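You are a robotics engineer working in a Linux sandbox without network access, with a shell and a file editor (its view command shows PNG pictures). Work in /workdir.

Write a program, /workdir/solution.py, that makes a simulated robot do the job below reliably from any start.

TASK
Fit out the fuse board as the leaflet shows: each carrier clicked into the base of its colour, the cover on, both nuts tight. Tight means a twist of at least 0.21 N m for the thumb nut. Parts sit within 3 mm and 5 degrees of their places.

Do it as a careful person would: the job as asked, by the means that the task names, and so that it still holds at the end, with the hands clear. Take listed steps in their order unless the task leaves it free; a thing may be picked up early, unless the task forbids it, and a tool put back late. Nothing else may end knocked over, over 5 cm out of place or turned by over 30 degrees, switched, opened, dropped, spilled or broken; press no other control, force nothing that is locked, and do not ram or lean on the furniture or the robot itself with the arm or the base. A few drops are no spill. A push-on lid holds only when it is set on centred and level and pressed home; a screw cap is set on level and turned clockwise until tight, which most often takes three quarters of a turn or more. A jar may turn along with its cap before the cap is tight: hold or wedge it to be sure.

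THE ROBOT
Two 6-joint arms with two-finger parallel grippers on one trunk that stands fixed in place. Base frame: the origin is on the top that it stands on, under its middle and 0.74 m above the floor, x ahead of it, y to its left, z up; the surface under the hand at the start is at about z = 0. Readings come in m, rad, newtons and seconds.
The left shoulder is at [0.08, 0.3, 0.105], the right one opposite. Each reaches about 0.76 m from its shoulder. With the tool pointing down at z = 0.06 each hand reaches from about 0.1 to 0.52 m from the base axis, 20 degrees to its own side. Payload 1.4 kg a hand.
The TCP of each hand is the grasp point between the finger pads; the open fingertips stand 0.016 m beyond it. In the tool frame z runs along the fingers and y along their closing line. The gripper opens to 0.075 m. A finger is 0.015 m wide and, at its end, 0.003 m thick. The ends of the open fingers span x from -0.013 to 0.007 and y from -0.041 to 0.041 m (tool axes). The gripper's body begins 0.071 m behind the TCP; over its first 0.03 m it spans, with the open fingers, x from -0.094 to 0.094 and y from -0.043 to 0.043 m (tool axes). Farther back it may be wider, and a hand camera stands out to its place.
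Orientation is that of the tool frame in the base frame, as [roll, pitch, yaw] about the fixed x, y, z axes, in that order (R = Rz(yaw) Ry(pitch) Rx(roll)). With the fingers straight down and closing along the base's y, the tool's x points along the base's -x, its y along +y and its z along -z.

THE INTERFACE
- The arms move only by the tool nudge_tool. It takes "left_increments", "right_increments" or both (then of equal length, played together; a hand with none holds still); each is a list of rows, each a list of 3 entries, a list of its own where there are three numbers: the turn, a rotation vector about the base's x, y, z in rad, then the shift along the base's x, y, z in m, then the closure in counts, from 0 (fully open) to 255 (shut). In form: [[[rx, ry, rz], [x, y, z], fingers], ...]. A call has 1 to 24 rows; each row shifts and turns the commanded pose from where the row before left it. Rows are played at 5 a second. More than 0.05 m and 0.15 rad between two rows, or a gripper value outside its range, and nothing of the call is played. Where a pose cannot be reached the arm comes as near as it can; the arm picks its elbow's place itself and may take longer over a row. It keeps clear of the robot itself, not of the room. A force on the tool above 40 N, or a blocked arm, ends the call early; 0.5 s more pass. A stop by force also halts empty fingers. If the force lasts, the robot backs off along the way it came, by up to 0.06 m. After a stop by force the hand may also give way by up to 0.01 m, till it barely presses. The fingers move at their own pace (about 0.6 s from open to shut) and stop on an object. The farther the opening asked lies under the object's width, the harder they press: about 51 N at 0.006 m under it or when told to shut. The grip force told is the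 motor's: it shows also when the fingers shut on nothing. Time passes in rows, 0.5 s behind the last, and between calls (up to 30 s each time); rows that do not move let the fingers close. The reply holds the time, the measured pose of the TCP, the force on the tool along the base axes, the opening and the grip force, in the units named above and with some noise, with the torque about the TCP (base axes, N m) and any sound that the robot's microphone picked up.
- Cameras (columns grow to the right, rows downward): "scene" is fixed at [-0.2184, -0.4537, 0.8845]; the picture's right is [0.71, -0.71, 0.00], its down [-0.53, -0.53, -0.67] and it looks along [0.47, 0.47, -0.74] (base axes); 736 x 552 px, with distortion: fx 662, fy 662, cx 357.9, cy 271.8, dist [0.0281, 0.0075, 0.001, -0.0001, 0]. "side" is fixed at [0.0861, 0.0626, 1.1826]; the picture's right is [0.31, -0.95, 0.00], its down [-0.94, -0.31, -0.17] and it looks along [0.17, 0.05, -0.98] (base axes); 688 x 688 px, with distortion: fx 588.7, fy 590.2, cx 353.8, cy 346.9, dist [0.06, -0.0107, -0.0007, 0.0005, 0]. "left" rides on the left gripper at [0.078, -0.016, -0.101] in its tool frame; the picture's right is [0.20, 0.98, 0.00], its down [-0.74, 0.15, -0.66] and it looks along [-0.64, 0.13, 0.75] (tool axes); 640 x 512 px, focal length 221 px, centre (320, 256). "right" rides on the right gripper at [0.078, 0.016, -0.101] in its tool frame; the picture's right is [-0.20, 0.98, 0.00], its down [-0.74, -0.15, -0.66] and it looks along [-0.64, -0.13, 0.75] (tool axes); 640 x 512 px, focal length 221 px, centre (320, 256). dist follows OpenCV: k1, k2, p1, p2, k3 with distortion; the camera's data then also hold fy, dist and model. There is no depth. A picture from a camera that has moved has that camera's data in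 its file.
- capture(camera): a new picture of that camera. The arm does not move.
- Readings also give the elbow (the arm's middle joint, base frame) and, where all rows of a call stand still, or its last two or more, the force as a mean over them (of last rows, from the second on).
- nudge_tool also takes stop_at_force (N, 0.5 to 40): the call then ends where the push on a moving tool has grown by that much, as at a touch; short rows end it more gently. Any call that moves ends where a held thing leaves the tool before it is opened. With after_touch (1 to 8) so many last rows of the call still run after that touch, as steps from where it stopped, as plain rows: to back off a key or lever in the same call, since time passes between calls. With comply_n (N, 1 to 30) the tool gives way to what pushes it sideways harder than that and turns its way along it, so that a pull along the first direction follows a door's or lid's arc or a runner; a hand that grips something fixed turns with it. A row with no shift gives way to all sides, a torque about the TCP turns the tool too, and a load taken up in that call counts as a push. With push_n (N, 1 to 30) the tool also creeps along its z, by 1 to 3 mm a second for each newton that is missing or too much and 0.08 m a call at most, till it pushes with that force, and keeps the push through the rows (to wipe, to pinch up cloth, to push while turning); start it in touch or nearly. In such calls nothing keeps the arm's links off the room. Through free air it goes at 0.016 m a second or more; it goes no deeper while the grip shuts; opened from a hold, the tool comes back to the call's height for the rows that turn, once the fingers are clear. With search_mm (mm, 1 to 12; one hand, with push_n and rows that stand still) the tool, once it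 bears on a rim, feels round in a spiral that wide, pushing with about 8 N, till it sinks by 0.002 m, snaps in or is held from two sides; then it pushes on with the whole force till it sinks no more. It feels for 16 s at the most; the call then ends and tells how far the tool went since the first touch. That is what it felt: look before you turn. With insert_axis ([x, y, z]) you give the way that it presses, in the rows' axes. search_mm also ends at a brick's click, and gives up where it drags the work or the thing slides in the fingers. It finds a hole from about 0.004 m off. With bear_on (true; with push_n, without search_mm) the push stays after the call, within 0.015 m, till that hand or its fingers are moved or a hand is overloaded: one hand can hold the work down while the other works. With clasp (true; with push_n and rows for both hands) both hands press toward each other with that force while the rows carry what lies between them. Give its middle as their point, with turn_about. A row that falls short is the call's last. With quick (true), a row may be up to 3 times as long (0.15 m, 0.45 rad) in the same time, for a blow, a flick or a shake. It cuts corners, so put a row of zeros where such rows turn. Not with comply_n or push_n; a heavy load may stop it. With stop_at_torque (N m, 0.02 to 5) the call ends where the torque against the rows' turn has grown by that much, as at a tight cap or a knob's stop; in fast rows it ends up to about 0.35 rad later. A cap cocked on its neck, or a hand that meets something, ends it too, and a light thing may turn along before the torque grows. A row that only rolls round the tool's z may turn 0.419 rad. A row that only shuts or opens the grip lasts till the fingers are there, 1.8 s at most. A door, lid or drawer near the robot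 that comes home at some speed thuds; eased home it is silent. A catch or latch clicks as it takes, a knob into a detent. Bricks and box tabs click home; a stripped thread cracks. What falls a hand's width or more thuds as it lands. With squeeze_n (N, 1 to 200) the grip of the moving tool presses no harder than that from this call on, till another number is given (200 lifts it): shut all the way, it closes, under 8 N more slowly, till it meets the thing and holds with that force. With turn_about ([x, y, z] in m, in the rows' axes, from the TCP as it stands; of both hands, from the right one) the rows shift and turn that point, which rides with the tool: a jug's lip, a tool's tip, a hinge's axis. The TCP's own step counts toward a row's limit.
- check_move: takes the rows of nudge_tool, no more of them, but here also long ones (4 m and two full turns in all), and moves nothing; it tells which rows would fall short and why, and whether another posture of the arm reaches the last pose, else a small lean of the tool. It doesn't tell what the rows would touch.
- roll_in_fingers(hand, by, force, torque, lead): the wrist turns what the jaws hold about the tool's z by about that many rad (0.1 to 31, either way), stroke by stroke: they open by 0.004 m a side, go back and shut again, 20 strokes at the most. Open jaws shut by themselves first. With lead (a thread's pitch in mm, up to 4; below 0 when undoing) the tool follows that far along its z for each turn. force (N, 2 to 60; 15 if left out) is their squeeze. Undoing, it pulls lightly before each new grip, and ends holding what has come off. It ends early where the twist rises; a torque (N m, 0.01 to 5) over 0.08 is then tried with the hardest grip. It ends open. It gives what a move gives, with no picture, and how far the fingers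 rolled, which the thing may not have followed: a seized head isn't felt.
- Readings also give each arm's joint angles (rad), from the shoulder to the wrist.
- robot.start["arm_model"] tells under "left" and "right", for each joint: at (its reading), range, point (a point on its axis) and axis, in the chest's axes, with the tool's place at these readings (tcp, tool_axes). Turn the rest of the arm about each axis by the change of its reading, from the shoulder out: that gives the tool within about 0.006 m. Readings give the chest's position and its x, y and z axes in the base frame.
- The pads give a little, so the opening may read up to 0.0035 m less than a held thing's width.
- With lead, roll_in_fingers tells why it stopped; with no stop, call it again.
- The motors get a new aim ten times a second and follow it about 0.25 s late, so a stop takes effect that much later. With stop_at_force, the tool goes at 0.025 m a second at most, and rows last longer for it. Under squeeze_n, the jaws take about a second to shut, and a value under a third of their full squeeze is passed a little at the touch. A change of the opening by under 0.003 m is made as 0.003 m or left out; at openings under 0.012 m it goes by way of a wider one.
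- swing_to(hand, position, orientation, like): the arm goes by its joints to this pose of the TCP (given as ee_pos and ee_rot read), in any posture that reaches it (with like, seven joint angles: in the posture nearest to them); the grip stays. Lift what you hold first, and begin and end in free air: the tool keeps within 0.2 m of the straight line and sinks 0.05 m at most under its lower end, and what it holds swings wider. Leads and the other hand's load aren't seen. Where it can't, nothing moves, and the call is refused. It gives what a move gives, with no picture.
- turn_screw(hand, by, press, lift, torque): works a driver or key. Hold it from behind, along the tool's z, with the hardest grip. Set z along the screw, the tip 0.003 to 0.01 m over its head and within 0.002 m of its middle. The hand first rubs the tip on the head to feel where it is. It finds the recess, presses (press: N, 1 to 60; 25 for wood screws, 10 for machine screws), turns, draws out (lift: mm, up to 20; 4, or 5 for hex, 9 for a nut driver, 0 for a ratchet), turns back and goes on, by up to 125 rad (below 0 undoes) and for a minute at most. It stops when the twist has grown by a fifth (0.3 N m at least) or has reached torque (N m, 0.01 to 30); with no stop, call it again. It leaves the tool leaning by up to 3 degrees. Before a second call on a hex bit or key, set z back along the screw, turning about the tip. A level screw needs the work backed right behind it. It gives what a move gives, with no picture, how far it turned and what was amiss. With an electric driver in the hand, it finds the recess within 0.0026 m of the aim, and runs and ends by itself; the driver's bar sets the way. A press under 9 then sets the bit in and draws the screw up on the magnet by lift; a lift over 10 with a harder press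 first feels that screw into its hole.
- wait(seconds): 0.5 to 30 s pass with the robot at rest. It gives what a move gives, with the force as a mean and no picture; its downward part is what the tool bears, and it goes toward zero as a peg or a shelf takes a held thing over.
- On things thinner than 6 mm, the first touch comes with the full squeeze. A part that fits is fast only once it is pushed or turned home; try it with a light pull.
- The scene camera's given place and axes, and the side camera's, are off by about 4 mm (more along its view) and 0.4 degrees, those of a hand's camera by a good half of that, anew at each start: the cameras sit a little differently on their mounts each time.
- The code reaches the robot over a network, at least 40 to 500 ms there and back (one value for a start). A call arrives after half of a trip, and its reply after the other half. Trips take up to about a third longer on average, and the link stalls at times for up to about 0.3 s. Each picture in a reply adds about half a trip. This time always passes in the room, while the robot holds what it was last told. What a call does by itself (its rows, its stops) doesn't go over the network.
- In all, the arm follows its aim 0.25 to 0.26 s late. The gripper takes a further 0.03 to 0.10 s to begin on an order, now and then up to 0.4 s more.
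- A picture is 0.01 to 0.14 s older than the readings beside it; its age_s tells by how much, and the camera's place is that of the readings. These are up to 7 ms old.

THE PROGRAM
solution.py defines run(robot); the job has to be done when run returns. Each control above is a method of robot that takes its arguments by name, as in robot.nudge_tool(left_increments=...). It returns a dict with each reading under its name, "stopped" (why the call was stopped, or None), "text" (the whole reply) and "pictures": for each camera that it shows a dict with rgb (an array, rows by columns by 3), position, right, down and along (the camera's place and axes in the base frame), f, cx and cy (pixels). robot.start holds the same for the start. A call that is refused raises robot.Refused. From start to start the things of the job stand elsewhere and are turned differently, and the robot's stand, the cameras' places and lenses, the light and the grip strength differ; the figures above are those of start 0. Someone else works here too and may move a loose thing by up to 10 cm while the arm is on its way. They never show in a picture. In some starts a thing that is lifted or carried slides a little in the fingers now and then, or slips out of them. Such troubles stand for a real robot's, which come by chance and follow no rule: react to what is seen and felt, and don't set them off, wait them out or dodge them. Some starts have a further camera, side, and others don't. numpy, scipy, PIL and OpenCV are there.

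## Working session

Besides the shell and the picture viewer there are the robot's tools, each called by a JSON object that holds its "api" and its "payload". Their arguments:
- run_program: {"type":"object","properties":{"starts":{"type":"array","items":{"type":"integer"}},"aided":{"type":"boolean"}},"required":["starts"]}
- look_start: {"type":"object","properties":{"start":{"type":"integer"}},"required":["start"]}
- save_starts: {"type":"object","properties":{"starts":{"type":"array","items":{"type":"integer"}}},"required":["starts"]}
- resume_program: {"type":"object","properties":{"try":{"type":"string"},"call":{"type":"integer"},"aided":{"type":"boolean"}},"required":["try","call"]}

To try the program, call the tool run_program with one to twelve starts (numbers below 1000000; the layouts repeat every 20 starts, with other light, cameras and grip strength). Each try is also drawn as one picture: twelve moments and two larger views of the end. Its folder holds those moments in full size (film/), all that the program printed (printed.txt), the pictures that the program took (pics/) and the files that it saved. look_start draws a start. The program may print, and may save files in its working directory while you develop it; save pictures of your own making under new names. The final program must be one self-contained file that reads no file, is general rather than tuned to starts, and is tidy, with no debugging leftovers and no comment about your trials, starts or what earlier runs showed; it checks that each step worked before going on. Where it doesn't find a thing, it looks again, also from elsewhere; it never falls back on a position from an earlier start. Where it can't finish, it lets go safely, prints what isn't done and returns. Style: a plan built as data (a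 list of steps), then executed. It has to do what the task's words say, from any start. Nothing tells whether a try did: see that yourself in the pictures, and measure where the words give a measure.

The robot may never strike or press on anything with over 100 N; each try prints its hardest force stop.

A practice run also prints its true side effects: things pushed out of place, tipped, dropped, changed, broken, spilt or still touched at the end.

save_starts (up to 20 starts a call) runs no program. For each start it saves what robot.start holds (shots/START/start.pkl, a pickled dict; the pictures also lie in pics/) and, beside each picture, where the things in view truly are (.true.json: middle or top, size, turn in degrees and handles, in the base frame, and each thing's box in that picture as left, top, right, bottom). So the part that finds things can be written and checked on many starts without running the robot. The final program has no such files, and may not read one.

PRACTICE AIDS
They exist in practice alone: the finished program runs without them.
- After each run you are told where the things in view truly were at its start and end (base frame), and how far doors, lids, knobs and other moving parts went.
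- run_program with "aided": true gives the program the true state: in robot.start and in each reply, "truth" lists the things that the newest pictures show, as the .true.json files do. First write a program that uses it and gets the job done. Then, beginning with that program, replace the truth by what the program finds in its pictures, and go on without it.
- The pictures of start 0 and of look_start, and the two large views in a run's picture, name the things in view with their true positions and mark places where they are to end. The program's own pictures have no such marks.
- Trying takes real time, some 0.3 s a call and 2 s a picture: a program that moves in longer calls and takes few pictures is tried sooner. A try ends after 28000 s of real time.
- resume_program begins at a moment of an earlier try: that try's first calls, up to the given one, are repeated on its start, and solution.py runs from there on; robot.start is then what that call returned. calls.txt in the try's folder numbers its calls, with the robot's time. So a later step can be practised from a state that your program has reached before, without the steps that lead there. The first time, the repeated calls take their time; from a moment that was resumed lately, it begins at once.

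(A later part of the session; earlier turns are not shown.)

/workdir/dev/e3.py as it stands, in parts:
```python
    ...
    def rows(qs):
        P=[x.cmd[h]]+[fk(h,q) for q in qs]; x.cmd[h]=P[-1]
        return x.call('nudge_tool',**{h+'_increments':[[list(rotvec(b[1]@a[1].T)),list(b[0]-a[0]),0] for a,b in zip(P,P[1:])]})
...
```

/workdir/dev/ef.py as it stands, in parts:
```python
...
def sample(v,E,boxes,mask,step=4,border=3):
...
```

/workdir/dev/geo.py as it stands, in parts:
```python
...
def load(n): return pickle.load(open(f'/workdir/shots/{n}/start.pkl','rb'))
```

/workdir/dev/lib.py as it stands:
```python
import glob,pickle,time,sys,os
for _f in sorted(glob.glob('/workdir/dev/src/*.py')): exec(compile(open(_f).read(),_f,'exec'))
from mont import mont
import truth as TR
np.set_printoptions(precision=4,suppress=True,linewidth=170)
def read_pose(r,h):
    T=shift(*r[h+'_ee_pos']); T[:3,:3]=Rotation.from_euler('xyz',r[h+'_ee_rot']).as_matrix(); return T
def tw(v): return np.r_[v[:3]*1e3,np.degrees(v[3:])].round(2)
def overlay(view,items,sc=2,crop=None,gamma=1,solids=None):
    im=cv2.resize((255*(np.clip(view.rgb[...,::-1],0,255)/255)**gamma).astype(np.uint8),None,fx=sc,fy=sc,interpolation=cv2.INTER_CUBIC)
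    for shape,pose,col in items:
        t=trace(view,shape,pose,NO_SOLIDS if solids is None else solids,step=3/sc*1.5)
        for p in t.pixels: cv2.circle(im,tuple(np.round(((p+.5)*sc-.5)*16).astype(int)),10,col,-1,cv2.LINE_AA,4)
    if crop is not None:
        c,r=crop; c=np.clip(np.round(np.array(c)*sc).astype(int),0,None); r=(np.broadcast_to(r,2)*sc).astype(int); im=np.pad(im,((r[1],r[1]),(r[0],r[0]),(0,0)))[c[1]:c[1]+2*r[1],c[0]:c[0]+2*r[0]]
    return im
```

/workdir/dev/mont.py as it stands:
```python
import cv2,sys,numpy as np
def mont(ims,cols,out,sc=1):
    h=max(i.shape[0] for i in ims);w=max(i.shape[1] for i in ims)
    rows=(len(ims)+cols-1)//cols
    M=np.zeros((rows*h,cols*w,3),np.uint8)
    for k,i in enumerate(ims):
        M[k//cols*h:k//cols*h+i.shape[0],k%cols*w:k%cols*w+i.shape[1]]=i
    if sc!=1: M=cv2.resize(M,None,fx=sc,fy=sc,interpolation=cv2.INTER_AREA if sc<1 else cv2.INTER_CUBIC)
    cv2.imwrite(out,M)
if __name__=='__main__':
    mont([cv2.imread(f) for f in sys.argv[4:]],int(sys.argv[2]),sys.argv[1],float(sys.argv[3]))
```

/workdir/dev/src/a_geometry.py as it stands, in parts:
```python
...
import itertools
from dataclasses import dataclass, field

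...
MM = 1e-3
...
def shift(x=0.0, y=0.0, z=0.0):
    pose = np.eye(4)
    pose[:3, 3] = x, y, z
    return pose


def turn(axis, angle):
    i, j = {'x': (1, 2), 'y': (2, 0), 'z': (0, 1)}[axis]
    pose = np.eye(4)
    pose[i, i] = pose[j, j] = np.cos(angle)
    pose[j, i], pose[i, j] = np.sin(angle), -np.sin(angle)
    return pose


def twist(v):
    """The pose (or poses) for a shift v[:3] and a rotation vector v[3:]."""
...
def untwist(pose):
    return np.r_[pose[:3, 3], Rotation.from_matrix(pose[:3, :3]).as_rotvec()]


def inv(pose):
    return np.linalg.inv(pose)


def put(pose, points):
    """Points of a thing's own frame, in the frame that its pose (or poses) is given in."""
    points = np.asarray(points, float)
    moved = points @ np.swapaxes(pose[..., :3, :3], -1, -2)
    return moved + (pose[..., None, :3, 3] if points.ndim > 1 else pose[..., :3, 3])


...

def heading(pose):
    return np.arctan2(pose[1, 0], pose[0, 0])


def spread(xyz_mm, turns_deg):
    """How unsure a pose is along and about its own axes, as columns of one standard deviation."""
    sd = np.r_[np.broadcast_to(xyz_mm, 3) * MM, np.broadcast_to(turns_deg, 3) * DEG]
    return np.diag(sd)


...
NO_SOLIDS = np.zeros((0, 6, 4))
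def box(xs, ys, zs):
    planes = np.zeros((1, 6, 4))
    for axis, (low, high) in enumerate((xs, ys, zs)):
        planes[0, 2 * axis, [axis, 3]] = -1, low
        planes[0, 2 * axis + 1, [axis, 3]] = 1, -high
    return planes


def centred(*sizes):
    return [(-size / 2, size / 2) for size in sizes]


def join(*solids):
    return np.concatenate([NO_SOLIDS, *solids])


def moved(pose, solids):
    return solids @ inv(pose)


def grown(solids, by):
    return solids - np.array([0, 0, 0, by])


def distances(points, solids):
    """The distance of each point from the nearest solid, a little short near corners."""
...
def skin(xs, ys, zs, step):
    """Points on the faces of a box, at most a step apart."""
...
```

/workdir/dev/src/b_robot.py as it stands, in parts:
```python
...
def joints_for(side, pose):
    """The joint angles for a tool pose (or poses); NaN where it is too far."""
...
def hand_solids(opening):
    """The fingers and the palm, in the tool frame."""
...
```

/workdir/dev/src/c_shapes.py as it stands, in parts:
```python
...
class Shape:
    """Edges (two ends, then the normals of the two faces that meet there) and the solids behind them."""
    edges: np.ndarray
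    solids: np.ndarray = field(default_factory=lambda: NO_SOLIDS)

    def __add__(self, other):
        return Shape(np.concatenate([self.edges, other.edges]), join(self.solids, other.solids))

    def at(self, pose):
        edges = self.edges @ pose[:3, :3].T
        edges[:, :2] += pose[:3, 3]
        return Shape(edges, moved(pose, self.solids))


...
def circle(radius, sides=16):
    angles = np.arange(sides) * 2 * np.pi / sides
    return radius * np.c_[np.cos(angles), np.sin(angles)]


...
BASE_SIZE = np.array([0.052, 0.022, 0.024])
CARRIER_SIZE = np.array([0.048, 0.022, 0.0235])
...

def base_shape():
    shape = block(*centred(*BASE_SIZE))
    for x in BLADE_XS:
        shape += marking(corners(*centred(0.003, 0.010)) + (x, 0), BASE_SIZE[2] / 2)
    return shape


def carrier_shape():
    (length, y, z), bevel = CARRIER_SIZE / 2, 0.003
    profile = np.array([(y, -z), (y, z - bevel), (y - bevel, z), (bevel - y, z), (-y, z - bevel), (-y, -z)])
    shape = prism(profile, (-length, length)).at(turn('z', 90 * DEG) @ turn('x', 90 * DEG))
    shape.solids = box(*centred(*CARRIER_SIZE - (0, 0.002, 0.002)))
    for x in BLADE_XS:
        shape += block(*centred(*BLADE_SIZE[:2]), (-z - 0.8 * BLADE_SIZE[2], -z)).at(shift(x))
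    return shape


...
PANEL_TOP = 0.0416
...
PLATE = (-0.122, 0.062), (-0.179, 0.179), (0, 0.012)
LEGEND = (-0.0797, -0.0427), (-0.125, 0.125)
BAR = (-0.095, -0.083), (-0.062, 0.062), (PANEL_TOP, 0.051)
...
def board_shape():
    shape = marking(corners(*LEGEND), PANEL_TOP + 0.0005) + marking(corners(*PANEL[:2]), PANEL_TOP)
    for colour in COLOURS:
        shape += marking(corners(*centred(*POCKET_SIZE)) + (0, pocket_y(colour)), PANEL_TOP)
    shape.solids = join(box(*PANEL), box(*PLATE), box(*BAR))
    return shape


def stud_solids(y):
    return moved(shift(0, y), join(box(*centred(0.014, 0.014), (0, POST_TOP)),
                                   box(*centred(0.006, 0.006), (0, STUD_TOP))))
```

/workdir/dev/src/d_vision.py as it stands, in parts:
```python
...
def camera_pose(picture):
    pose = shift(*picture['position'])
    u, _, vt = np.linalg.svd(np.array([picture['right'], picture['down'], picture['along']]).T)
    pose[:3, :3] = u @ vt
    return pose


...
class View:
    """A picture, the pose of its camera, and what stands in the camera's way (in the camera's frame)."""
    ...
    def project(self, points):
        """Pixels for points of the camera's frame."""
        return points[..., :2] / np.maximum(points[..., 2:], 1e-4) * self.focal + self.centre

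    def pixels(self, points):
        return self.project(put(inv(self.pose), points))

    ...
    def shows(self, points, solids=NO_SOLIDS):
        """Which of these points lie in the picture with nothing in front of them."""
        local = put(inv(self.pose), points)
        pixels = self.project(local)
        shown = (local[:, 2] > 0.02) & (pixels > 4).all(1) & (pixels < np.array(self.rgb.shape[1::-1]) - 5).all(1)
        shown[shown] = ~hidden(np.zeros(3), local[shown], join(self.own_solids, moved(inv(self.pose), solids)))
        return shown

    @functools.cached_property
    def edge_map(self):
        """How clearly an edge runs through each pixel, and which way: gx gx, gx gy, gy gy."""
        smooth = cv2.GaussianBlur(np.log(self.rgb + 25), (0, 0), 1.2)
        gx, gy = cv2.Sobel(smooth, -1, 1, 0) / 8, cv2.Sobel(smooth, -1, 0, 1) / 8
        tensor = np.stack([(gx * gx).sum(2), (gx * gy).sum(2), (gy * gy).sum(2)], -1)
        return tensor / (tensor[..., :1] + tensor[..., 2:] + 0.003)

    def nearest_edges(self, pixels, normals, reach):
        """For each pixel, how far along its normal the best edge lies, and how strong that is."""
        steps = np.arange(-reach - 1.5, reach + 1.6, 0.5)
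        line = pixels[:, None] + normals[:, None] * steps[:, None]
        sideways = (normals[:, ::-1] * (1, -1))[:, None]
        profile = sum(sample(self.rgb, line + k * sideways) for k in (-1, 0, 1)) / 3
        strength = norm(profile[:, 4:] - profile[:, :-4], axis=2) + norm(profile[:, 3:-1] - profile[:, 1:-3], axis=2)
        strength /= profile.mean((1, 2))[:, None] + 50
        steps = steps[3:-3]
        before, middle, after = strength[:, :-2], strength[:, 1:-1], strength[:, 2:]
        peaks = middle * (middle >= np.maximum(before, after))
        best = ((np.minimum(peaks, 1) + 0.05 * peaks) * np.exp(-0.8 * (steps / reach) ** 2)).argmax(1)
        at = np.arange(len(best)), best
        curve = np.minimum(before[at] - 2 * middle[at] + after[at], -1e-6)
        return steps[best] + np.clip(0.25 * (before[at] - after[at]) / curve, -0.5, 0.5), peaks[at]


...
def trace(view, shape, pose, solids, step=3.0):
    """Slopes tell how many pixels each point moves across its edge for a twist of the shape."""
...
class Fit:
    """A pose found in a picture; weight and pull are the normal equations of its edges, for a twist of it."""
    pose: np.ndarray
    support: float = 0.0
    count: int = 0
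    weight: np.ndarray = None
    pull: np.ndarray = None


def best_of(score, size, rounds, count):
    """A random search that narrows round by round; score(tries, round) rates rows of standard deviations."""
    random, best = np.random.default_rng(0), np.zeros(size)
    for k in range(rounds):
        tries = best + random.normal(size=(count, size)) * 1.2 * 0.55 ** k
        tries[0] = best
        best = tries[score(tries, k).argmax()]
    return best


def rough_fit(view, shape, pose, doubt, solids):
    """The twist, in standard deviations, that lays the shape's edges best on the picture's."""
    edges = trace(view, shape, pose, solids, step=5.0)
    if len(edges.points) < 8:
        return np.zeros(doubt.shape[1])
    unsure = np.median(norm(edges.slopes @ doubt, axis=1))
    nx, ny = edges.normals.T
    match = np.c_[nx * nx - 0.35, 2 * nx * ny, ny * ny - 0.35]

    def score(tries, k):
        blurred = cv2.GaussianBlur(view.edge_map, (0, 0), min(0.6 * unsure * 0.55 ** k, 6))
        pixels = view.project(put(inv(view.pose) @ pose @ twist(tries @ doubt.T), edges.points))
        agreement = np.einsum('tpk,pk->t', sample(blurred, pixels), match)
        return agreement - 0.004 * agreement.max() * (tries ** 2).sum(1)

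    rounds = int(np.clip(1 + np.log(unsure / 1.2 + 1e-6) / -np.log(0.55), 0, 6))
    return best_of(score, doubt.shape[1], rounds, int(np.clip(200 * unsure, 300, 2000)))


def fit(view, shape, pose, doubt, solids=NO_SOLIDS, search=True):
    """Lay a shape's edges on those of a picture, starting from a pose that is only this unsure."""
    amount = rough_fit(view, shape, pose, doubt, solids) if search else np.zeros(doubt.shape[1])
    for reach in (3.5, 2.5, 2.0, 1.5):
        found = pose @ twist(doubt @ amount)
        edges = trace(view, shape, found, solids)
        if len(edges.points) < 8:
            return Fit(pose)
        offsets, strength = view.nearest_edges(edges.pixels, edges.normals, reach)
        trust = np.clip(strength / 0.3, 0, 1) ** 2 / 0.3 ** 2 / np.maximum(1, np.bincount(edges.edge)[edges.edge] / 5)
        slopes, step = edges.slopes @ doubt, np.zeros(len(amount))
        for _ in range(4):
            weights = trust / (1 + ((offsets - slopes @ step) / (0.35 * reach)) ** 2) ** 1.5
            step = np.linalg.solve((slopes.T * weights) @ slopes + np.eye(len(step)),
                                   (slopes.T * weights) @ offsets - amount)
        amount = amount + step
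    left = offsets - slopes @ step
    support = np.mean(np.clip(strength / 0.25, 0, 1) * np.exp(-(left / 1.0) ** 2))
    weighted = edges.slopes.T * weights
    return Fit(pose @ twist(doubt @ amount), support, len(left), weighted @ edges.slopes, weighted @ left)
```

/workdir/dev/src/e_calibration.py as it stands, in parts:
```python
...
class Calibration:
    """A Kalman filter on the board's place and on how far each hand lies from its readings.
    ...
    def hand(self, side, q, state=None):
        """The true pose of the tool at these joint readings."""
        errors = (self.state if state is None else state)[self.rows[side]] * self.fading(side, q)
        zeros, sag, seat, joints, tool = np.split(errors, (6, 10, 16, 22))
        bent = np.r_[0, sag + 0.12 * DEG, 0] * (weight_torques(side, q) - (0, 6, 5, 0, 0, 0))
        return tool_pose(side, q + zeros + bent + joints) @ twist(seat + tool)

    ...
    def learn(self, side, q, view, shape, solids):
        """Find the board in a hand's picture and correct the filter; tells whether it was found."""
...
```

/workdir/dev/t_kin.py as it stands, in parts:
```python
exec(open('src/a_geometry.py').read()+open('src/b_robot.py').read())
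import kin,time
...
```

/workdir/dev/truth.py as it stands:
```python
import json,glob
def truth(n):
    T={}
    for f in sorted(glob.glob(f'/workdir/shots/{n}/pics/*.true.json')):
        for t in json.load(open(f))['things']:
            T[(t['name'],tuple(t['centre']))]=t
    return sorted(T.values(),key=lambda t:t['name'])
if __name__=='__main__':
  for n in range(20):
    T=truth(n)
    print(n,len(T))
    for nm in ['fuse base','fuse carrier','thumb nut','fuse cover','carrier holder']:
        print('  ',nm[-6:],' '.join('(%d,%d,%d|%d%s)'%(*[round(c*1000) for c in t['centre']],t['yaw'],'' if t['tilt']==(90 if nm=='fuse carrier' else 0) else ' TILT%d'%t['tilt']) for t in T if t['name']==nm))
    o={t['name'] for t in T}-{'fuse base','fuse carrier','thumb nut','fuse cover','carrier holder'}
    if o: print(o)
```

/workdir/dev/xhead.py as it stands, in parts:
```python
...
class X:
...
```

```bash
cd /workdir/dev; cat > t_cal2.py <<'EOF'
exec(open('lib.py').read())
from ef import V
ALL,G=pickle.load(open('cal2.pkl','rb')); rng=np.random.default_rng(0); rows=[]; ims=[]
for n,(vs,masks) in ALL.items():
    H=[t for t in TR.truth(n) if t['name']=='carrier holder'][0]['centre']; B=shift(H[0]+.1078,H[1]+.285)
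    for i,v in enumerate(vs[::2]+vs[1::6]):
        if not(v.q[0]>150 and v.q[2]>.7): continue
        cal=Calibration(); cal.board_guess=B@shift(*rng.normal(size=2)*.006)
        side=SIDES[v.cam]; T=read_pose(v.rd,v.cam); q=joints_for(side,T); mount=inv(T)@camera_pose(v.p)
        view=View(v.p,cal.hand(side,q)@mount,moved(inv(mount),grown(hand_solids(v.rd[v.cam+'_width']),.003)))
        true=shift(*v.t); true[:3,:3]=v.R
        _fit=fit
        def fit(*a,**k):
            global F; F=_fit(*a,**k); return F
        p0=view.pose; cal.learn(side,q,view,board_shape(),NO_SOLIDS); fit=_fit
        e1=tw(untwist(inv(inv(B)@true@inv(mount))@inv(F.pose)@p0@inv(mount)))
        view.pose=true; Ft=fit(view,board_shape(),B,spread(1,.2),search=False)
        rows.append((F.count,F.support,norm(e1[:3]),norm(e1[3:]),Ft.count,Ft.support))
        if rows[-1][2]>8 and F.support>.5 and len(ims)<4: view.pose=p0; ims.append(overlay(view,[(board_shape(),F.pose,(0,255,0))],1)[:340])
r=np.array(rows); bad=r[:,2]>8; print(len(r),bad.sum()); print(r[bad][np.argsort(-r[bad][:,1])][:25].round(2)); print(np.percentile(r[~bad],[0,5,25,50,95],0).round(2))
mont(ims,2,'c.png')
EOF
python t_cal2.py
```

```text
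172 33
[[172.     0.75  20.01   3.21 187.     0.94]
 [198.     0.75  38.69   0.5  207.     0.92]
 [549.     0.74   8.39   4.47 556.     0.84]
 [ 67.     0.73  67.58   8.72  16.     0.91]
 [188.     0.71   8.79   2.55 186.     0.9 ]
 [204.     0.69  11.53   2.84 207.     0.92]
 [131.     0.68  44.37   2.51  72.     0.96]
 [ 56.     0.68  33.5    9.1   66.     0.89]
 [326.     0.68   8.47   1.92 327.     0.84]
 [ 63.     0.67  70.52  10.54  27.     0.92]
 [154.     0.66  19.24   4.36 149.     0.92]
 [431.     0.66  39.43   0.16 440.     0.83]
 [157.     0.65  40.51   3.81 179.     0.93]
 [173.     0.63  16.96   2.15 152.     0.85]
 [196.     0.63  53.91   5.72 220.     0.86]
 [288.     0.62   8.91   2.22 288.     0.77]
 [346.     0.61  12.66   3.07 350.     0.84]
 [232.     0.61  37.07   1.28 204.     0.86]
 [146.     0.61  39.46   5.03  66.     0.98]
 [271.     0.6   31.53   4.51 287.     0.81]
 [429.     0.56  30.82   6.22 387.     0.82]
 [ 81.     0.56  50.15   1.17  73.     0.81]
 [314.     0.56  38.63   4.98 302.     0.92]
 [187.     0.55  26.8    9.6  146.     0.89]
 [448.     0.54  35.64   4.64 400.     0.94]]
[[  0.     0.     0.2    0.05   0.     0.  ]
 [181.9    0.7    0.75   0.16 181.     0.77]
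 [262.     0.79   1.44   0.41 262.     0.85]
 [317.     0.88   1.9    0.6  319.     0.89]
 [467.1    0.95   5.78   1.86 468.     0.95]]
```

View /workdir/dev/c.png

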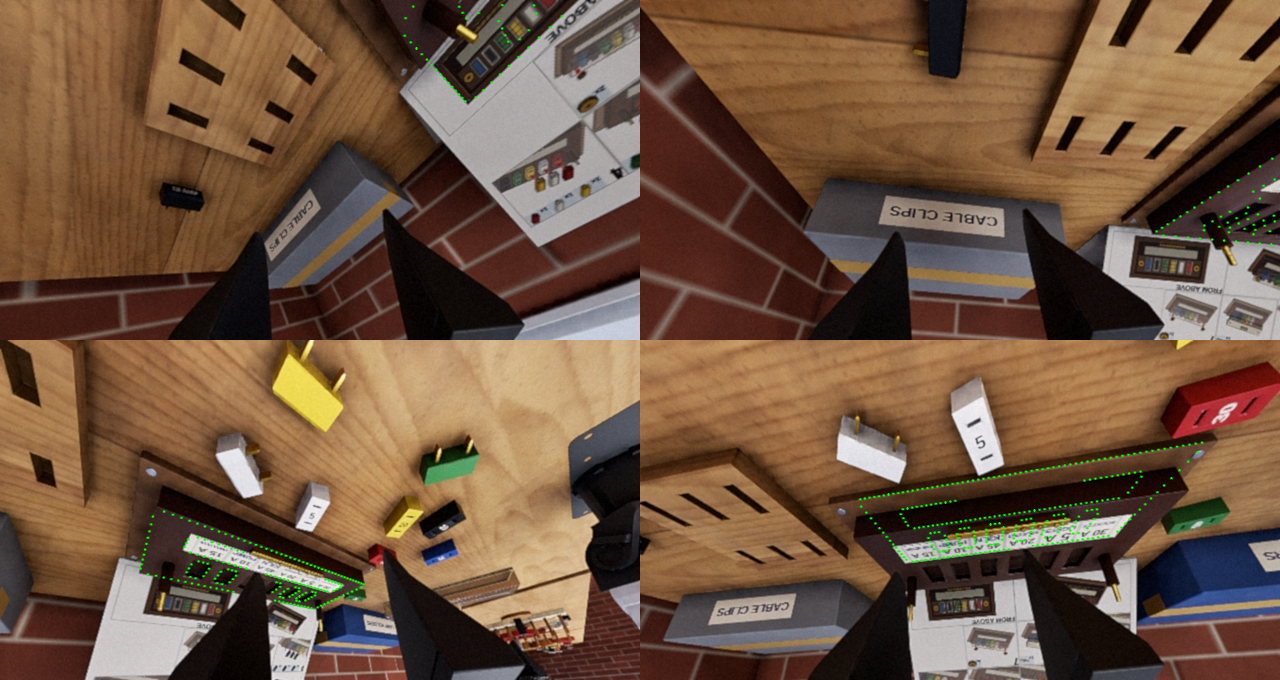

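```bash
cd /workdir/dev; cat > data.py <<'EOF'
exec(open('lib.py').read())
from ef import V
def part_pose(t):
    c=np.array(t['centre']); T=shift(*c)@turn('z',t['yaw']*DEG)
    if t['name']=='fuse base': return T@turn('z',90*DEG)
    if t['name']=='fuse carrier':
        if t['tilt']==0: return T@shift(z=.007)@turn('z',90*DEG)
        return T@turn('y',t['tilt']*DEG)@shift(z=.0068)@turn('z',90*DEG)
    return T
def board_of(n):
    H=[t for t in TR.truth(n%20) if t['name']=='carrier holder'][0]['centre']; return shift(round((H[0]+.1078-.033)/.05)*.05+.0328,round((H[1]+.285)/.05)*.05)
def calviews():
    ALL,G=pickle.load(open('cal2.pkl','rb'))
    for n,(vs,masks) in ALL.items():
        for v in vs:
            if not(v.q[0]>150 and v.q[2]>.7): continue
            T=read_pose(v.rd,v.cam); mount=inv(T)@camera_pose(v.p); true=shift(*v.t); true[:3,:3]=v.R
            view=View(v.p,true,moved(inv(mount),grown(hand_solids(v.rd[v.cam+'_width']),.003))); view.n=n; view.cam=v.cam; view.mount=mount; view.read=T
            yield view
EOF
cat > t_col.py <<'EOF'
exec(open('data.py').read())
last=None;k=0
for v in calviews():
    B=board_of(v.n)
    L=put(B,skin((-.078,-.045),(-.12,.12),(.042,.042),.004)); P=put(B,skin((-.04,-.03),(-.15,.15),(.042,.042),.004))
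    Tb=skin((.15,.35),(-.45,.45),(0,0),.01)
    o=[]
    for X,pc in((L,70),(P,50),(Tb,50)):
        m=v.shows(X,moved(B,grown(board_shape().solids,-.001)))
        o.append(np.percentile(sample(v.rgb,v.pixels(X[m])),pc,axis=0).round() if m.sum()>20 else np.zeros(3))
    k+=1
    if v.cam=='left' and k%5==0: print(v.n,v.cam,*o,v.rgb.mean().round(),np.median(v.rgb).round(),np.percentile(v.rgb,98).round())
EOF
python t_col.py
```

```text
0 left [248. 247. 247.] [86. 67. 65.] [182. 135.  90.] 113.0 109.0 255.0
0 left [210. 212. 211.] [54. 35. 34.] [159. 117.  76.] 102.0 96.0 222.0
0 left [222. 224. 223.] [56. 37. 38.] [140.  98.  62.] 95.0 70.0 242.0
0 left [220. 221. 220.] [55. 37. 38.] [135.  93.  58.] 95.0 63.0 237.0
0 left [213. 215. 215.] [53. 35. 33.] [163. 119.  77.] 95.0 80.0 234.0
0 left [234. 236. 236.] [65. 44. 44.] [189. 152. 115.] 114.0 115.0 229.0
0 left [225. 226. 225.] [61. 40. 40.] [0. 0. 0.] 90.0 63.0 241.0
0 left [247. 247. 248.] [74. 52. 50.] [179. 136.  92.] 118.0 110.0 253.0
4 left [227. 215. 206.] [58. 35. 31.] [170. 118.  73.] 105.0 91.0 242.0
4 left [206. 195. 187.] [50. 30. 26.] [146.  96.  57.] 93.0 77.0 224.0
4 left [243. 233. 226.] [83. 51. 44.] [194. 142.  90.] 112.0 102.0 223.0
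4 left [253. 244. 238.] [83. 53. 48.] [198. 142.  90.] 114.0 99.0 247.0
4 left [247. 237. 228.] [85. 54. 46.] [198. 140.  85.] 118.0 107.0 252.0
4 left [232. 222. 218.] [75. 49. 44.] [203. 152. 102.] 120.0 116.0 227.0
4 left [240. 230. 224.] [80. 49. 43.] [199. 148.  96.] 119.0 115.0 230.0
4 left [235. 222. 212.] [55. 31. 25.] [0. 0. 0.] 93.0 60.0 248.0
16 left [238. 237. 237.] [68. 49. 52.] [177. 135.  92.] 96.0 82.0 248.0
16 left [220. 220. 219.] [51. 35. 37.] [0. 0. 0.] 87.0 69.0 241.0
16 left [219. 219. 217.] [50. 34. 35.] [0. 0. 0.] 85.0 62.0 248.0
16 left [216. 216. 216.] [58. 44. 44.] [141. 102.  68.] 91.0 73.0 248.0
16 left [217. 217. 217.] [55. 40. 39.] [144. 103.  68.] 97.0 82.0 255.0
16 left [218. 218. 219.] [57. 40. 39.] [161. 119.  81.] 94.0 82.0 246.0
16 left [234. 231. 231.] [70. 48. 47.] [198. 160. 115.] 126.0 134.0 221.0
16 left [230. 230. 229.] [47. 30. 28.] [0. 0. 0.] 102.0 83.0 255.0
```

```bash
cd /workdir/dev; cat > t_col2.py <<'EOF'
exec(open('data.py').read())
W=520
ims=[np.zeros((300,W,3),np.uint8)+40 for _ in range(4)]
def plot(rgb,k):
    hsv=cv2.cvtColor((rgb/255).astype(np.float32)[None],cv2.COLOR_RGB2HSV)[0]
    for c,(h,s,v) in zip(rgb,hsv):
        h=(h+40)%360; x=h*3.5 if h<110 else 385+(h-110)*.54
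        cv2.circle(ims[k],(int(x),int(299-s*299)),1,tuple(int(a) for a in c[::-1]),-1)
        cv2.circle(ims[k+1],(int(v*(W-1)),int(299-s*299)),1,tuple(int(min(255,a*1.3+30)) for a in c[::-1]),-1)
rng=np.random.default_rng(0)
for n in range(40):
    st=pickle.load(open(f'/workdir/shots/{n}/start.pkl','rb'))
    for cam in ('left','right'):
        p=st['pictures'][cam]; v=View(p,camera_pose(p)); im=cv2.GaussianBlur(v.rgb,(0,0),.8)
        hsv=cv2.cvtColor(im/255,cv2.COLOR_RGB2HSV)[:150]; m=(hsv[...,0]>18)&(hsv[...,0]<42)&(hsv[...,1]>.3)&(hsv[...,1]<.75)
        if cam=='right' and n%2==0: print(n,np.percentile(hsv[m],[2,50,98],axis=0).T.round(2).tolist())
        g=np.abs(cv2.Laplacian(cv2.GaussianBlur(im,(0,0),1.5),-1)).sum(2)[:150]; P=im[:150][g<3]; plot(P[rng.choice(len(P),1500)],0)
mont(ims[:2],2,'c.png',1.4)
EOF
python t_col2.py
```

```text
0 [[22.9, 27.88, 35.25], [0.4, 0.55, 0.67], [0.21, 0.57, 0.74]]
2 [[22.46, 29.09, 34.52], [0.48, 0.57, 0.72], [0.19, 0.48, 0.57]]
4 [[22.04, 29.26, 35.19], [0.37, 0.56, 0.7], [0.31, 0.79, 0.99]]
6 [[24.24, 31.86, 36.23], [0.36, 0.5, 0.66], [0.39, 0.72, 0.81]]
8 [[26.64, 32.38, 39.55], [0.38, 0.55, 0.68], [0.42, 0.71, 0.87]]
10 [[23.72, 28.08, 31.42], [0.39, 0.48, 0.61], [0.27, 0.55, 0.66]]
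12 [[27.0, 31.89, 37.04], [0.36, 0.52, 0.65], [0.48, 0.74, 0.87]]
14 [[23.5, 27.63, 32.63], [0.49, 0.59, 0.7], [0.41, 0.74, 0.9]]
16 [[26.56, 35.1, 40.08], [0.31, 0.42, 0.6], [0.34, 0.68, 0.77]]
18 [[22.84, 25.47, 28.72], [0.48, 0.56, 0.68], [0.35, 0.63, 0.72]]
20 [[24.5, 27.93, 33.54], [0.49, 0.6, 0.71], [0.23, 0.58, 0.73]]
22 [[19.34, 27.15, 32.98], [0.36, 0.49, 0.68], [0.22, 0.68, 0.85]]
24 [[24.37, 31.48, 38.75], [0.31, 0.5, 0.65], [0.26, 0.7, 0.9]]
26 [[23.68, 27.37, 30.5], [0.47, 0.57, 0.7], [0.33, 0.65, 0.76]]
28 [[24.55, 27.5, 30.64], [0.48, 0.59, 0.71], [0.26, 0.46, 0.63]]
30 [[26.31, 33.89, 38.27], [0.35, 0.5, 0.63], [0.44, 0.77, 0.92]]
32 [[27.26, 31.33, 39.24], [0.36, 0.56, 0.68], [0.52, 0.71, 0.97]]
34 [[25.41, 29.34, 34.65], [0.47, 0.59, 0.69], [0.38, 0.66, 0.85]]
36 [[26.72, 34.18, 38.5], [0.36, 0.5, 0.65], [0.41, 0.78, 0.89]]
38 [[26.49, 31.88, 36.73], [0.38, 0.49, 0.61], [0.45, 0.83, 0.98]]
```

View /workdir/dev/c.png

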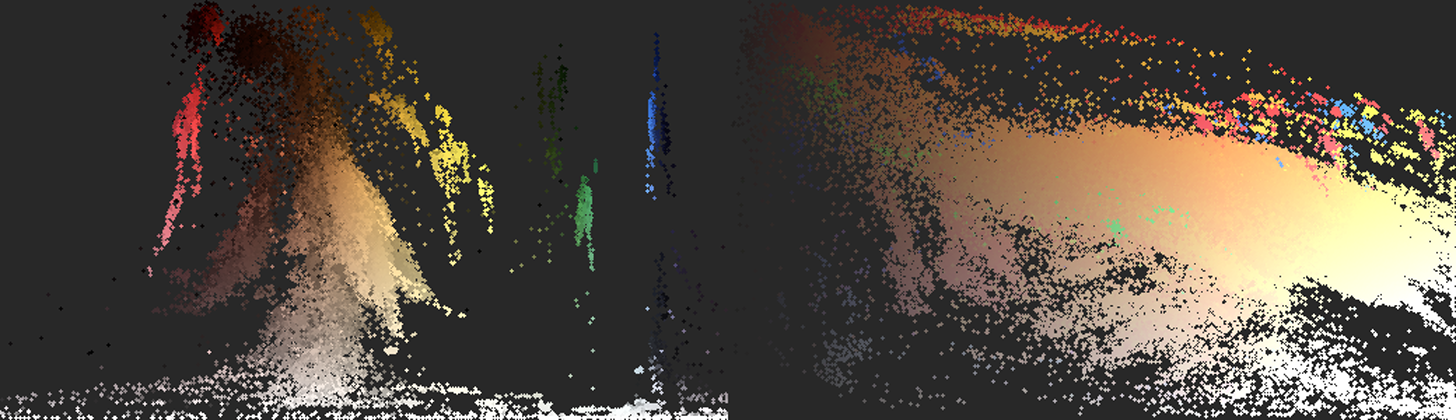

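```bash
cd /workdir/dev; python - <<'EOF'
import re
p='src/c_shapes.py'; s=open(p).read()
s=s.replace('''    """Edges (two ends, then the normals of the two faces that meet there) and the solids behind them."""
    edges: np.ndarray
    solids: np.ndarray = field(default_factory=lambda: NO_SOLIDS)

    def __add__(self, other):
        return Shape(np.concatenate([self.edges, other.edges]), join(self.solids, other.solids))
''','''    """What a thing looks like.

    An edge is its two ends and the normals of the two faces that meet there. A spot is a point
    and a weight: above zero where the thing has its colour, below zero where it has not.
    """
    edges: np.ndarray
    solids: np.ndarray = field(default_factory=lambda: NO_SOLIDS)
    colour: str = None
    spots: np.ndarray = None

    def __add__(self, other):
        return replace(self, edges=np.concatenate([self.edges, other.edges]), solids=join(self.solids, other.solids))

    def painted(self, colour, inside, outside=np.zeros((0, 3))):
        spots = np.r_[np.c_[inside, np.ones(len(inside))], np.c_[outside, -np.ones(len(outside))]]
        return replace(self, colour=colour, spots=spots)
''')
s=s.replace('''def base_shape():
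''','''def base_shape(colour):
''').replace('''BASE_SIZE[2] / 2)
    return shape
''','''BASE_SIZE[2] / 2)
    return shape.painted(colour, skin(*centred(*BASE_SIZE - 0.001), 0.008))
''').replace('def carrier_shape():','def carrier_shape(colour):').replace('''.at(shift(x))
    return shape
''','''.at(shift(x))
    return shape.painted(colour, skin(*centred(*CARRIER_SIZE - 0.0015), 0.008))
''').replace('''box(*PLATE), box(*BAR))
    return shape
''','''box(*PLATE), box(*BAR))
    level = PANEL_TOP, PANEL_TOP
    around = skin(np.add(LEGEND[0], (-0.016, 0.008)), np.add(LEGEND[1], (-0.02, 0.02)), level, 0.008)
    beside = distances(around, box(*LEGEND, (0, 1))) > 0.003
    return shape.painted('white', skin(*np.add(LEGEND, (0.003, -0.003)), level, 0.008), around[beside])
''')
open(p,'w').write(s)
p='src/a_geometry.py'; s=open(p).read()
s=s.replace('import dataclass, field','import dataclass, field, replace')
s=s.replace('''def heading(pose):''','''def ramp(value, off, on):
    """0 at off, 1 at on, and level beyond them."""
    return np.clip((value - off) / (on - off), 0, 1)


def heading(pose):''')
open(p,'w').write(s)
p='src/d_vision.py'; s=open(p).read()
s=s.replace('''    def nearest_edges(''','''    @functools.cached_property
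    def colour_maps(self):
        """For each colour, how surely each pixel has it; the table's wood is the reference for the lighting."""
        rgb = cv2.GaussianBlur(self.rgb, (0, 0), 0.7) / 255
        hsv = cv2.cvtColor(rgb, cv2.COLOR_RGB2HSV)
        hue, saturation, value = (hsv[..., 0] + 60) % 360 - 60, hsv[..., 1], hsv[..., 2]
        wood = (abs(hue - 30) < 12) & (abs(saturation - 0.53) < 0.22) & (value > 0.3)
        wood_hue, wood_saturation, _ = np.median(np.r_[hsv[wood][::4], [(30, 0.53, 0)] * 500], axis=0)
        golden = hue - wood_hue + 35 * (saturation - wood_saturation)
        chroma = saturation * value
        coloured = ramp(chroma, 0.04, 0.08)
        return {
            'red': ramp(hue + 22 - 28 * saturation, 9, 4) * ramp(hue, -35, -25) * ramp(chroma, 0.13, 0.2),
            'yellow': ramp(golden, 8, 13) * ramp(hue, 75, 66) * ramp(saturation, 0.2, 0.3) * coloured,
            'green': ramp(hue, 62, 75) * ramp(hue, 185, 170) * ramp(saturation, 0.15, 0.25) * ramp(chroma, 0.03, 0.06),
            'blue': ramp(hue, 190, 200) * ramp(hue, 265, 250) * ramp(saturation, 0.3, 0.42) * coloured,
            'white': ramp(saturation, wood_saturation * 0.62, wood_saturation * 0.42) * ramp(value, 0.3, 0.45),
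            'black': ramp(value, 0.42, 0.32) * ramp(rgb[..., 0] - rgb[..., 2], 0.08, 0.04) * ramp(chroma, 0.13, 0.08),
        }

    def nearest_edges(''')
s=s.replace('''    count: int = 0
''','''    count: int = 0
    colour: float = 0.0
''')
s=s.replace('''def rough_fit(''','''def shown_spots(view, shape, pose, solids):
    """The shape's spots that the view shows, weighted so that the right colour on all of them scores 1."""
    if shape.colour is None:
        return np.zeros((0, 3)), np.zeros(0)
    spots = shape.spots[view.shows(put(pose, shape.spots[:, :3]), join(solids, moved(pose, grown(shape.solids, -MM))))]
    return spots[:, :3], spots[:, 3] / np.where(spots[:, 3] > 0, (spots[:, 3] > 0).sum(), (spots[:, 3] < 0).sum())


def rough_fit(''')
s=s.replace('''    match = np.c_[nx * nx - 0.35, 2 * nx * ny, ny * ny - 0.35]

    def score(tries, k):
        blurred = cv2.GaussianBlur(view.edge_map, (0, 0), min(0.6 * unsure * 0.55 ** k, 6))
        pixels = view.project(put(inv(view.pose) @ pose @ twist(tries @ doubt.T), edges.points))
        agreement = np.einsum('tpk,pk->t', sample(blurred, pixels), match)
        return agreement - 0.004 * agreement.max() * (tries ** 2).sum(1)
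''','''    match = np.c_[nx * nx - 0.35, 2 * nx * ny, ny * ny - 0.35] / len(nx)
    spots, weights = shown_spots(view, shape, pose, solids)

    def score(tries, k):
        blur = min(0.6 * unsure * 0.55 ** k, 6)
        poses = inv(view.pose) @ pose @ twist(tries @ doubt.T)
        on_edges = sample(cv2.GaussianBlur(view.edge_map, (0, 0), blur), view.project(put(poses, edges.points)))
        rating = 2 * np.einsum('tpk,pk->t', on_edges, match) - 0.002 * (tries ** 2).sum(1)
        if len(spots):
            colour = cv2.GaussianBlur(view.colour_maps[shape.colour], (0, 0), blur)
            rating += sample(colour, view.project(put(poses, spots))) @ weights
        return rating
''')
s=s.replace('''    return Fit(pose @ twist(doubt @ amount), support, len(left), weighted @ edges.slopes, weighted @ left)''','''    found = pose @ twist(doubt @ amount)
    spots, shares = shown_spots(view, shape, found, solids)
    colour = sample(view.colour_maps[shape.colour], view.pixels(put(found, spots))) @ shares if len(spots) else 0.0
    return Fit(found, support, len(left), colour, weighted @ edges.slopes, weighted @ left)''')
open(p,'w').write(s)
s=open('t_cal2.py').read().replace("Ft.count,Ft.support)","Ft.count,Ft.support,F.colour,Ft.colour)"); open('t_cal2.py','w').write(s)
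EOF
python t_cal2.py; cat > t_col3.py <<'EOF'
exec(open('data.py').read())
C={'red':(0,0,255),'yellow':(0,255,255),'green':(0,255,0),'blue':(255,80,0),'white':(255,255,255),'black':(255,0,255)}
def cmap(v):
    return np.clip(sum(v.colour_maps[k][...,None]*np.array(c) for k,c in C.items())+v.rgb[...,::-1]*.15,0,255).astype(np.uint8)
if __name__=='__main__':
  ims=[]
  for n,cam in ((5,'right'),(8,'right'),(9,'right'),(16,'right'),(38,'right'),(28,'right'),(3,'left'),(12,'left'),(25,'left'),(30,'left')):
    p=pickle.load(open(f'/workdir/shots/{n}/start.pkl','rb'))['pictures'][cam]; v=View(p,camera_pose(p))
    ims+=[v.rgb[:260,:,::-1].astype(np.uint8),cmap(v)[:260]]
  mont(ims,4,'c.png',.65)
EOF
python t_col3.py
```

```text
172 31
[[154.     0.86   9.04   1.19 152.     0.85   0.9    0.89]
 [549.     0.74   8.39   4.47 556.     0.84   0.99   0.94]
 [322.     0.74   8.02   2.63 350.     0.84   1.     1.  ]
 [204.     0.69  11.24   2.81 207.     0.92   0.68   0.76]
 [389.     0.69  17.04   1.46 360.     0.79   0.89   0.99]
 [ 69.     0.68  66.76   9.1   16.     0.91  -0.42   0.  ]
 [227.     0.68   9.75   1.97 232.     0.77   0.96   0.95]
 [326.     0.68   8.48   1.93 327.     0.84   1.     0.98]
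 [ 84.     0.67  38.81   7.6   73.     0.81   0.6    0.91]
 [181.     0.67  23.52   3.71 186.     0.9    0.98   0.99]
 [ 79.     0.67  43.57   0.83  66.     0.89   0.93   0.97]
 [288.     0.64   9.67   2.37 288.     0.77   0.97   0.95]
 [177.     0.63  19.98   3.25 181.     0.9    1.     1.  ]
 [307.     0.63  12.53   4.33 299.     0.9    0.95   0.94]
 [203.     0.61  25.15   5.77 206.     0.87   0.88   0.97]
 [398.     0.59  24.5    3.22 412.     0.88   0.96   0.98]
 [281.     0.58  16.47   5.62 274.     0.85   1.     1.  ]
 [447.     0.56  31.28   4.44 400.     0.94   0.97   0.97]
 [418.     0.56  37.06   6.14 396.     0.95   0.9    0.97]
 [ 52.     0.56  15.68   5.8   27.     0.92   0.     0.  ]
 [311.     0.54  47.8    5.58 302.     0.92   0.99   0.99]
 [175.     0.52  28.23   6.87 149.     0.92   0.62   0.44]
 [162.     0.51  34.97   7.57 148.     0.89   0.99   0.99]
 [187.     0.51  27.93  10.22 151.     0.88   0.7    1.  ]
 [295.     0.5   29.34   3.72 280.     0.94   0.87   0.93]]
[[  0.     0.     0.2    0.14   0.     0.    -0.    -0.  ]
 [155.     0.69   0.81   0.18 155.     0.77   0.91   0.9 ]
 [257.     0.79   1.49   0.44 258.     0.85   0.96   0.95]
 [314.     0.88   2.18   0.64 314.     0.89   0.98   0.97]
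 [467.     0.95   5.98   1.92 468.     0.96   1.     1.  ]]
```

View /workdir/dev/c.png

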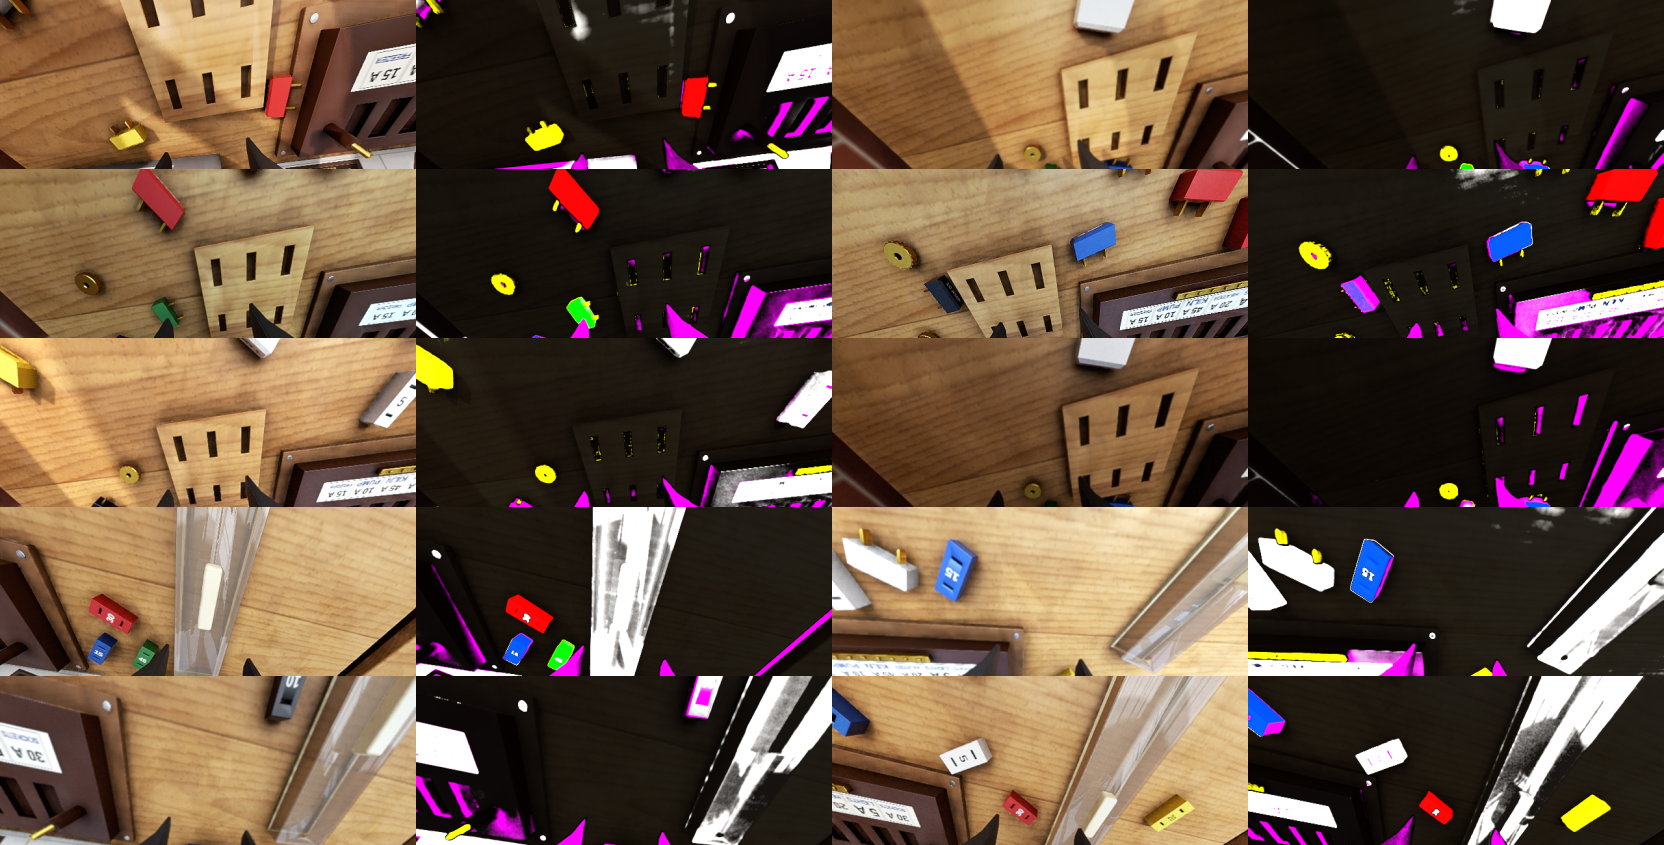

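```bash
cd /workdir/dev; python - <<'EOF'
p='src/d_vision.py'; s=open(p).read()
a=s.index('def best_of('); b=s.index('def shown_spots(')
s=s[:a]+s[b:]
a=s.index('def rough_fit('); b=s.index('def fit(')
s=s[:a]+'''def rough_fit(view, shape, pose, doubt, solids):
    """The twist, in standard deviations, that lays the shape best on the picture: a narrowing random search."""
    edges = trace(view, shape, pose, solids, step=5.0)
    spots, weights = shown_spots(view, shape, pose, solids)
    middle, scatter = np.zeros(doubt.shape[1]), np.eye(doubt.shape[1])
    if len(edges.points) < 8:
        return middle
    nx, ny = edges.normals.T
    match = np.c_[nx * nx - 0.35, 2 * nx * ny, ny * ny - 0.35] / len(nx)
    random, best = np.random.default_rng(0), middle
    for _ in range(10):
        unsure = np.median(norm(edges.slopes @ doubt @ scatter, axis=1))
        if unsure < 0.7:
            break
        blur = np.clip(0.4 * unsure, 0.5, 5)
        tries = middle + 1.2 * random.normal(size=(int(np.clip(250 * unsure, 400, 1500)), len(middle))) @ scatter.T
        tries[0] = best
        poses = inv(view.pose) @ pose @ twist(tries @ doubt.T)
        on_edges = sample(cv2.GaussianBlur(view.edge_map, (0, 0), blur), view.project(put(poses, edges.points)))
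        rating = 2 * np.einsum('tpk,pk->t', on_edges, match) - 0.002 * (tries ** 2).sum(1)
        if len(spots):
            colour = cv2.GaussianBlur(view.colour_maps[shape.colour], (0, 0), blur)
            rating += sample(colour, view.project(put(poses, spots))) @ weights
        leaders = tries[np.argsort(-rating)[:len(tries) // 25]]
        best, middle = leaders[0], leaders.mean(0)
        scatter = np.linalg.cholesky(0.85 * np.atleast_2d(np.cov(leaders.T)) + 0.1 * scatter @ scatter.T)
    return best


'''+s[b:]
open(p,'w').write(s)
EOF
time python t_cal2.py
```

```text
172 16
[[154.     0.86   9.21   1.21 152.     0.85   0.9    0.89]
 [ 67.     0.84  19.78   1.99  66.     0.89   0.98   0.97]
 [549.     0.74   8.39   4.47 556.     0.84   0.99   0.94]
 [322.     0.74   8.01   2.63 350.     0.84   1.     1.  ]
 [155.     0.72  11.17   2.76 149.     0.92   0.44   0.44]
 [326.     0.68   8.48   1.93 327.     0.84   1.     0.98]
 [227.     0.67  10.58   2.09 232.     0.77   0.96   0.95]
 [ 67.     0.67  65.47   8.06  16.     0.91  -0.44   0.  ]
 [288.     0.64   9.59   2.35 288.     0.77   0.97   0.95]
 [ 49.     0.57  31.08   8.67  27.     0.92  -0.12   0.  ]
 [163.     0.51  32.15   6.3  148.     0.89   0.99   0.99]
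 [174.     0.48  42.92  13.76 151.     0.88   0.88   1.  ]
 [ 81.     0.44  21.95   4.34  73.     0.81   0.67   0.91]
 [193.     0.3   33.29  18.97  82.     0.9    0.44   1.  ]
 [  0.     0.     8.94   3.01  16.     0.88   0.     0.  ]
 [  0.     0.    15.77   2.64   0.     0.     0.     0.  ]]
[[  0.     0.     0.21   0.05   0.     0.    -0.    -0.  ]
 [156.5    0.7    0.76   0.17 155.75   0.77   0.9    0.89]
 [256.75   0.8    1.46   0.41 257.5    0.85   0.96   0.95]
 [314.     0.88   2.08   0.61 314.     0.89   0.98   0.97]
 [465.5    0.95   5.84   1.88 465.75   0.95   1.     1.  ]]
real	0m38.554s
user	0m39.236s
sys	0m1.662s
```

```bash
cd /workdir/dev; sed -i 's/if rows\[-1\]\[2\]>8 and F.support>.5 and len(ims)<4: view.pose=p0; ims.append(overlay(view,\[(board_shape(),F.pose,(0,255,0))\],1)\[:340\])/if rows[-1][2]>8 and F.count>300 and len(ims)<2: view.pose=p0; ims.append(overlay(view,[(board_shape(),F.pose,(0,255,0)),(board_shape(),p0@inv(true)@B,(255,0,255))],2.5,gamma=.6)[:650])/; s/mont(ims,2/mont(ims,1/' t_cal2.py; python t_cal2.py >/dev/null
```

```text
(no output)
```

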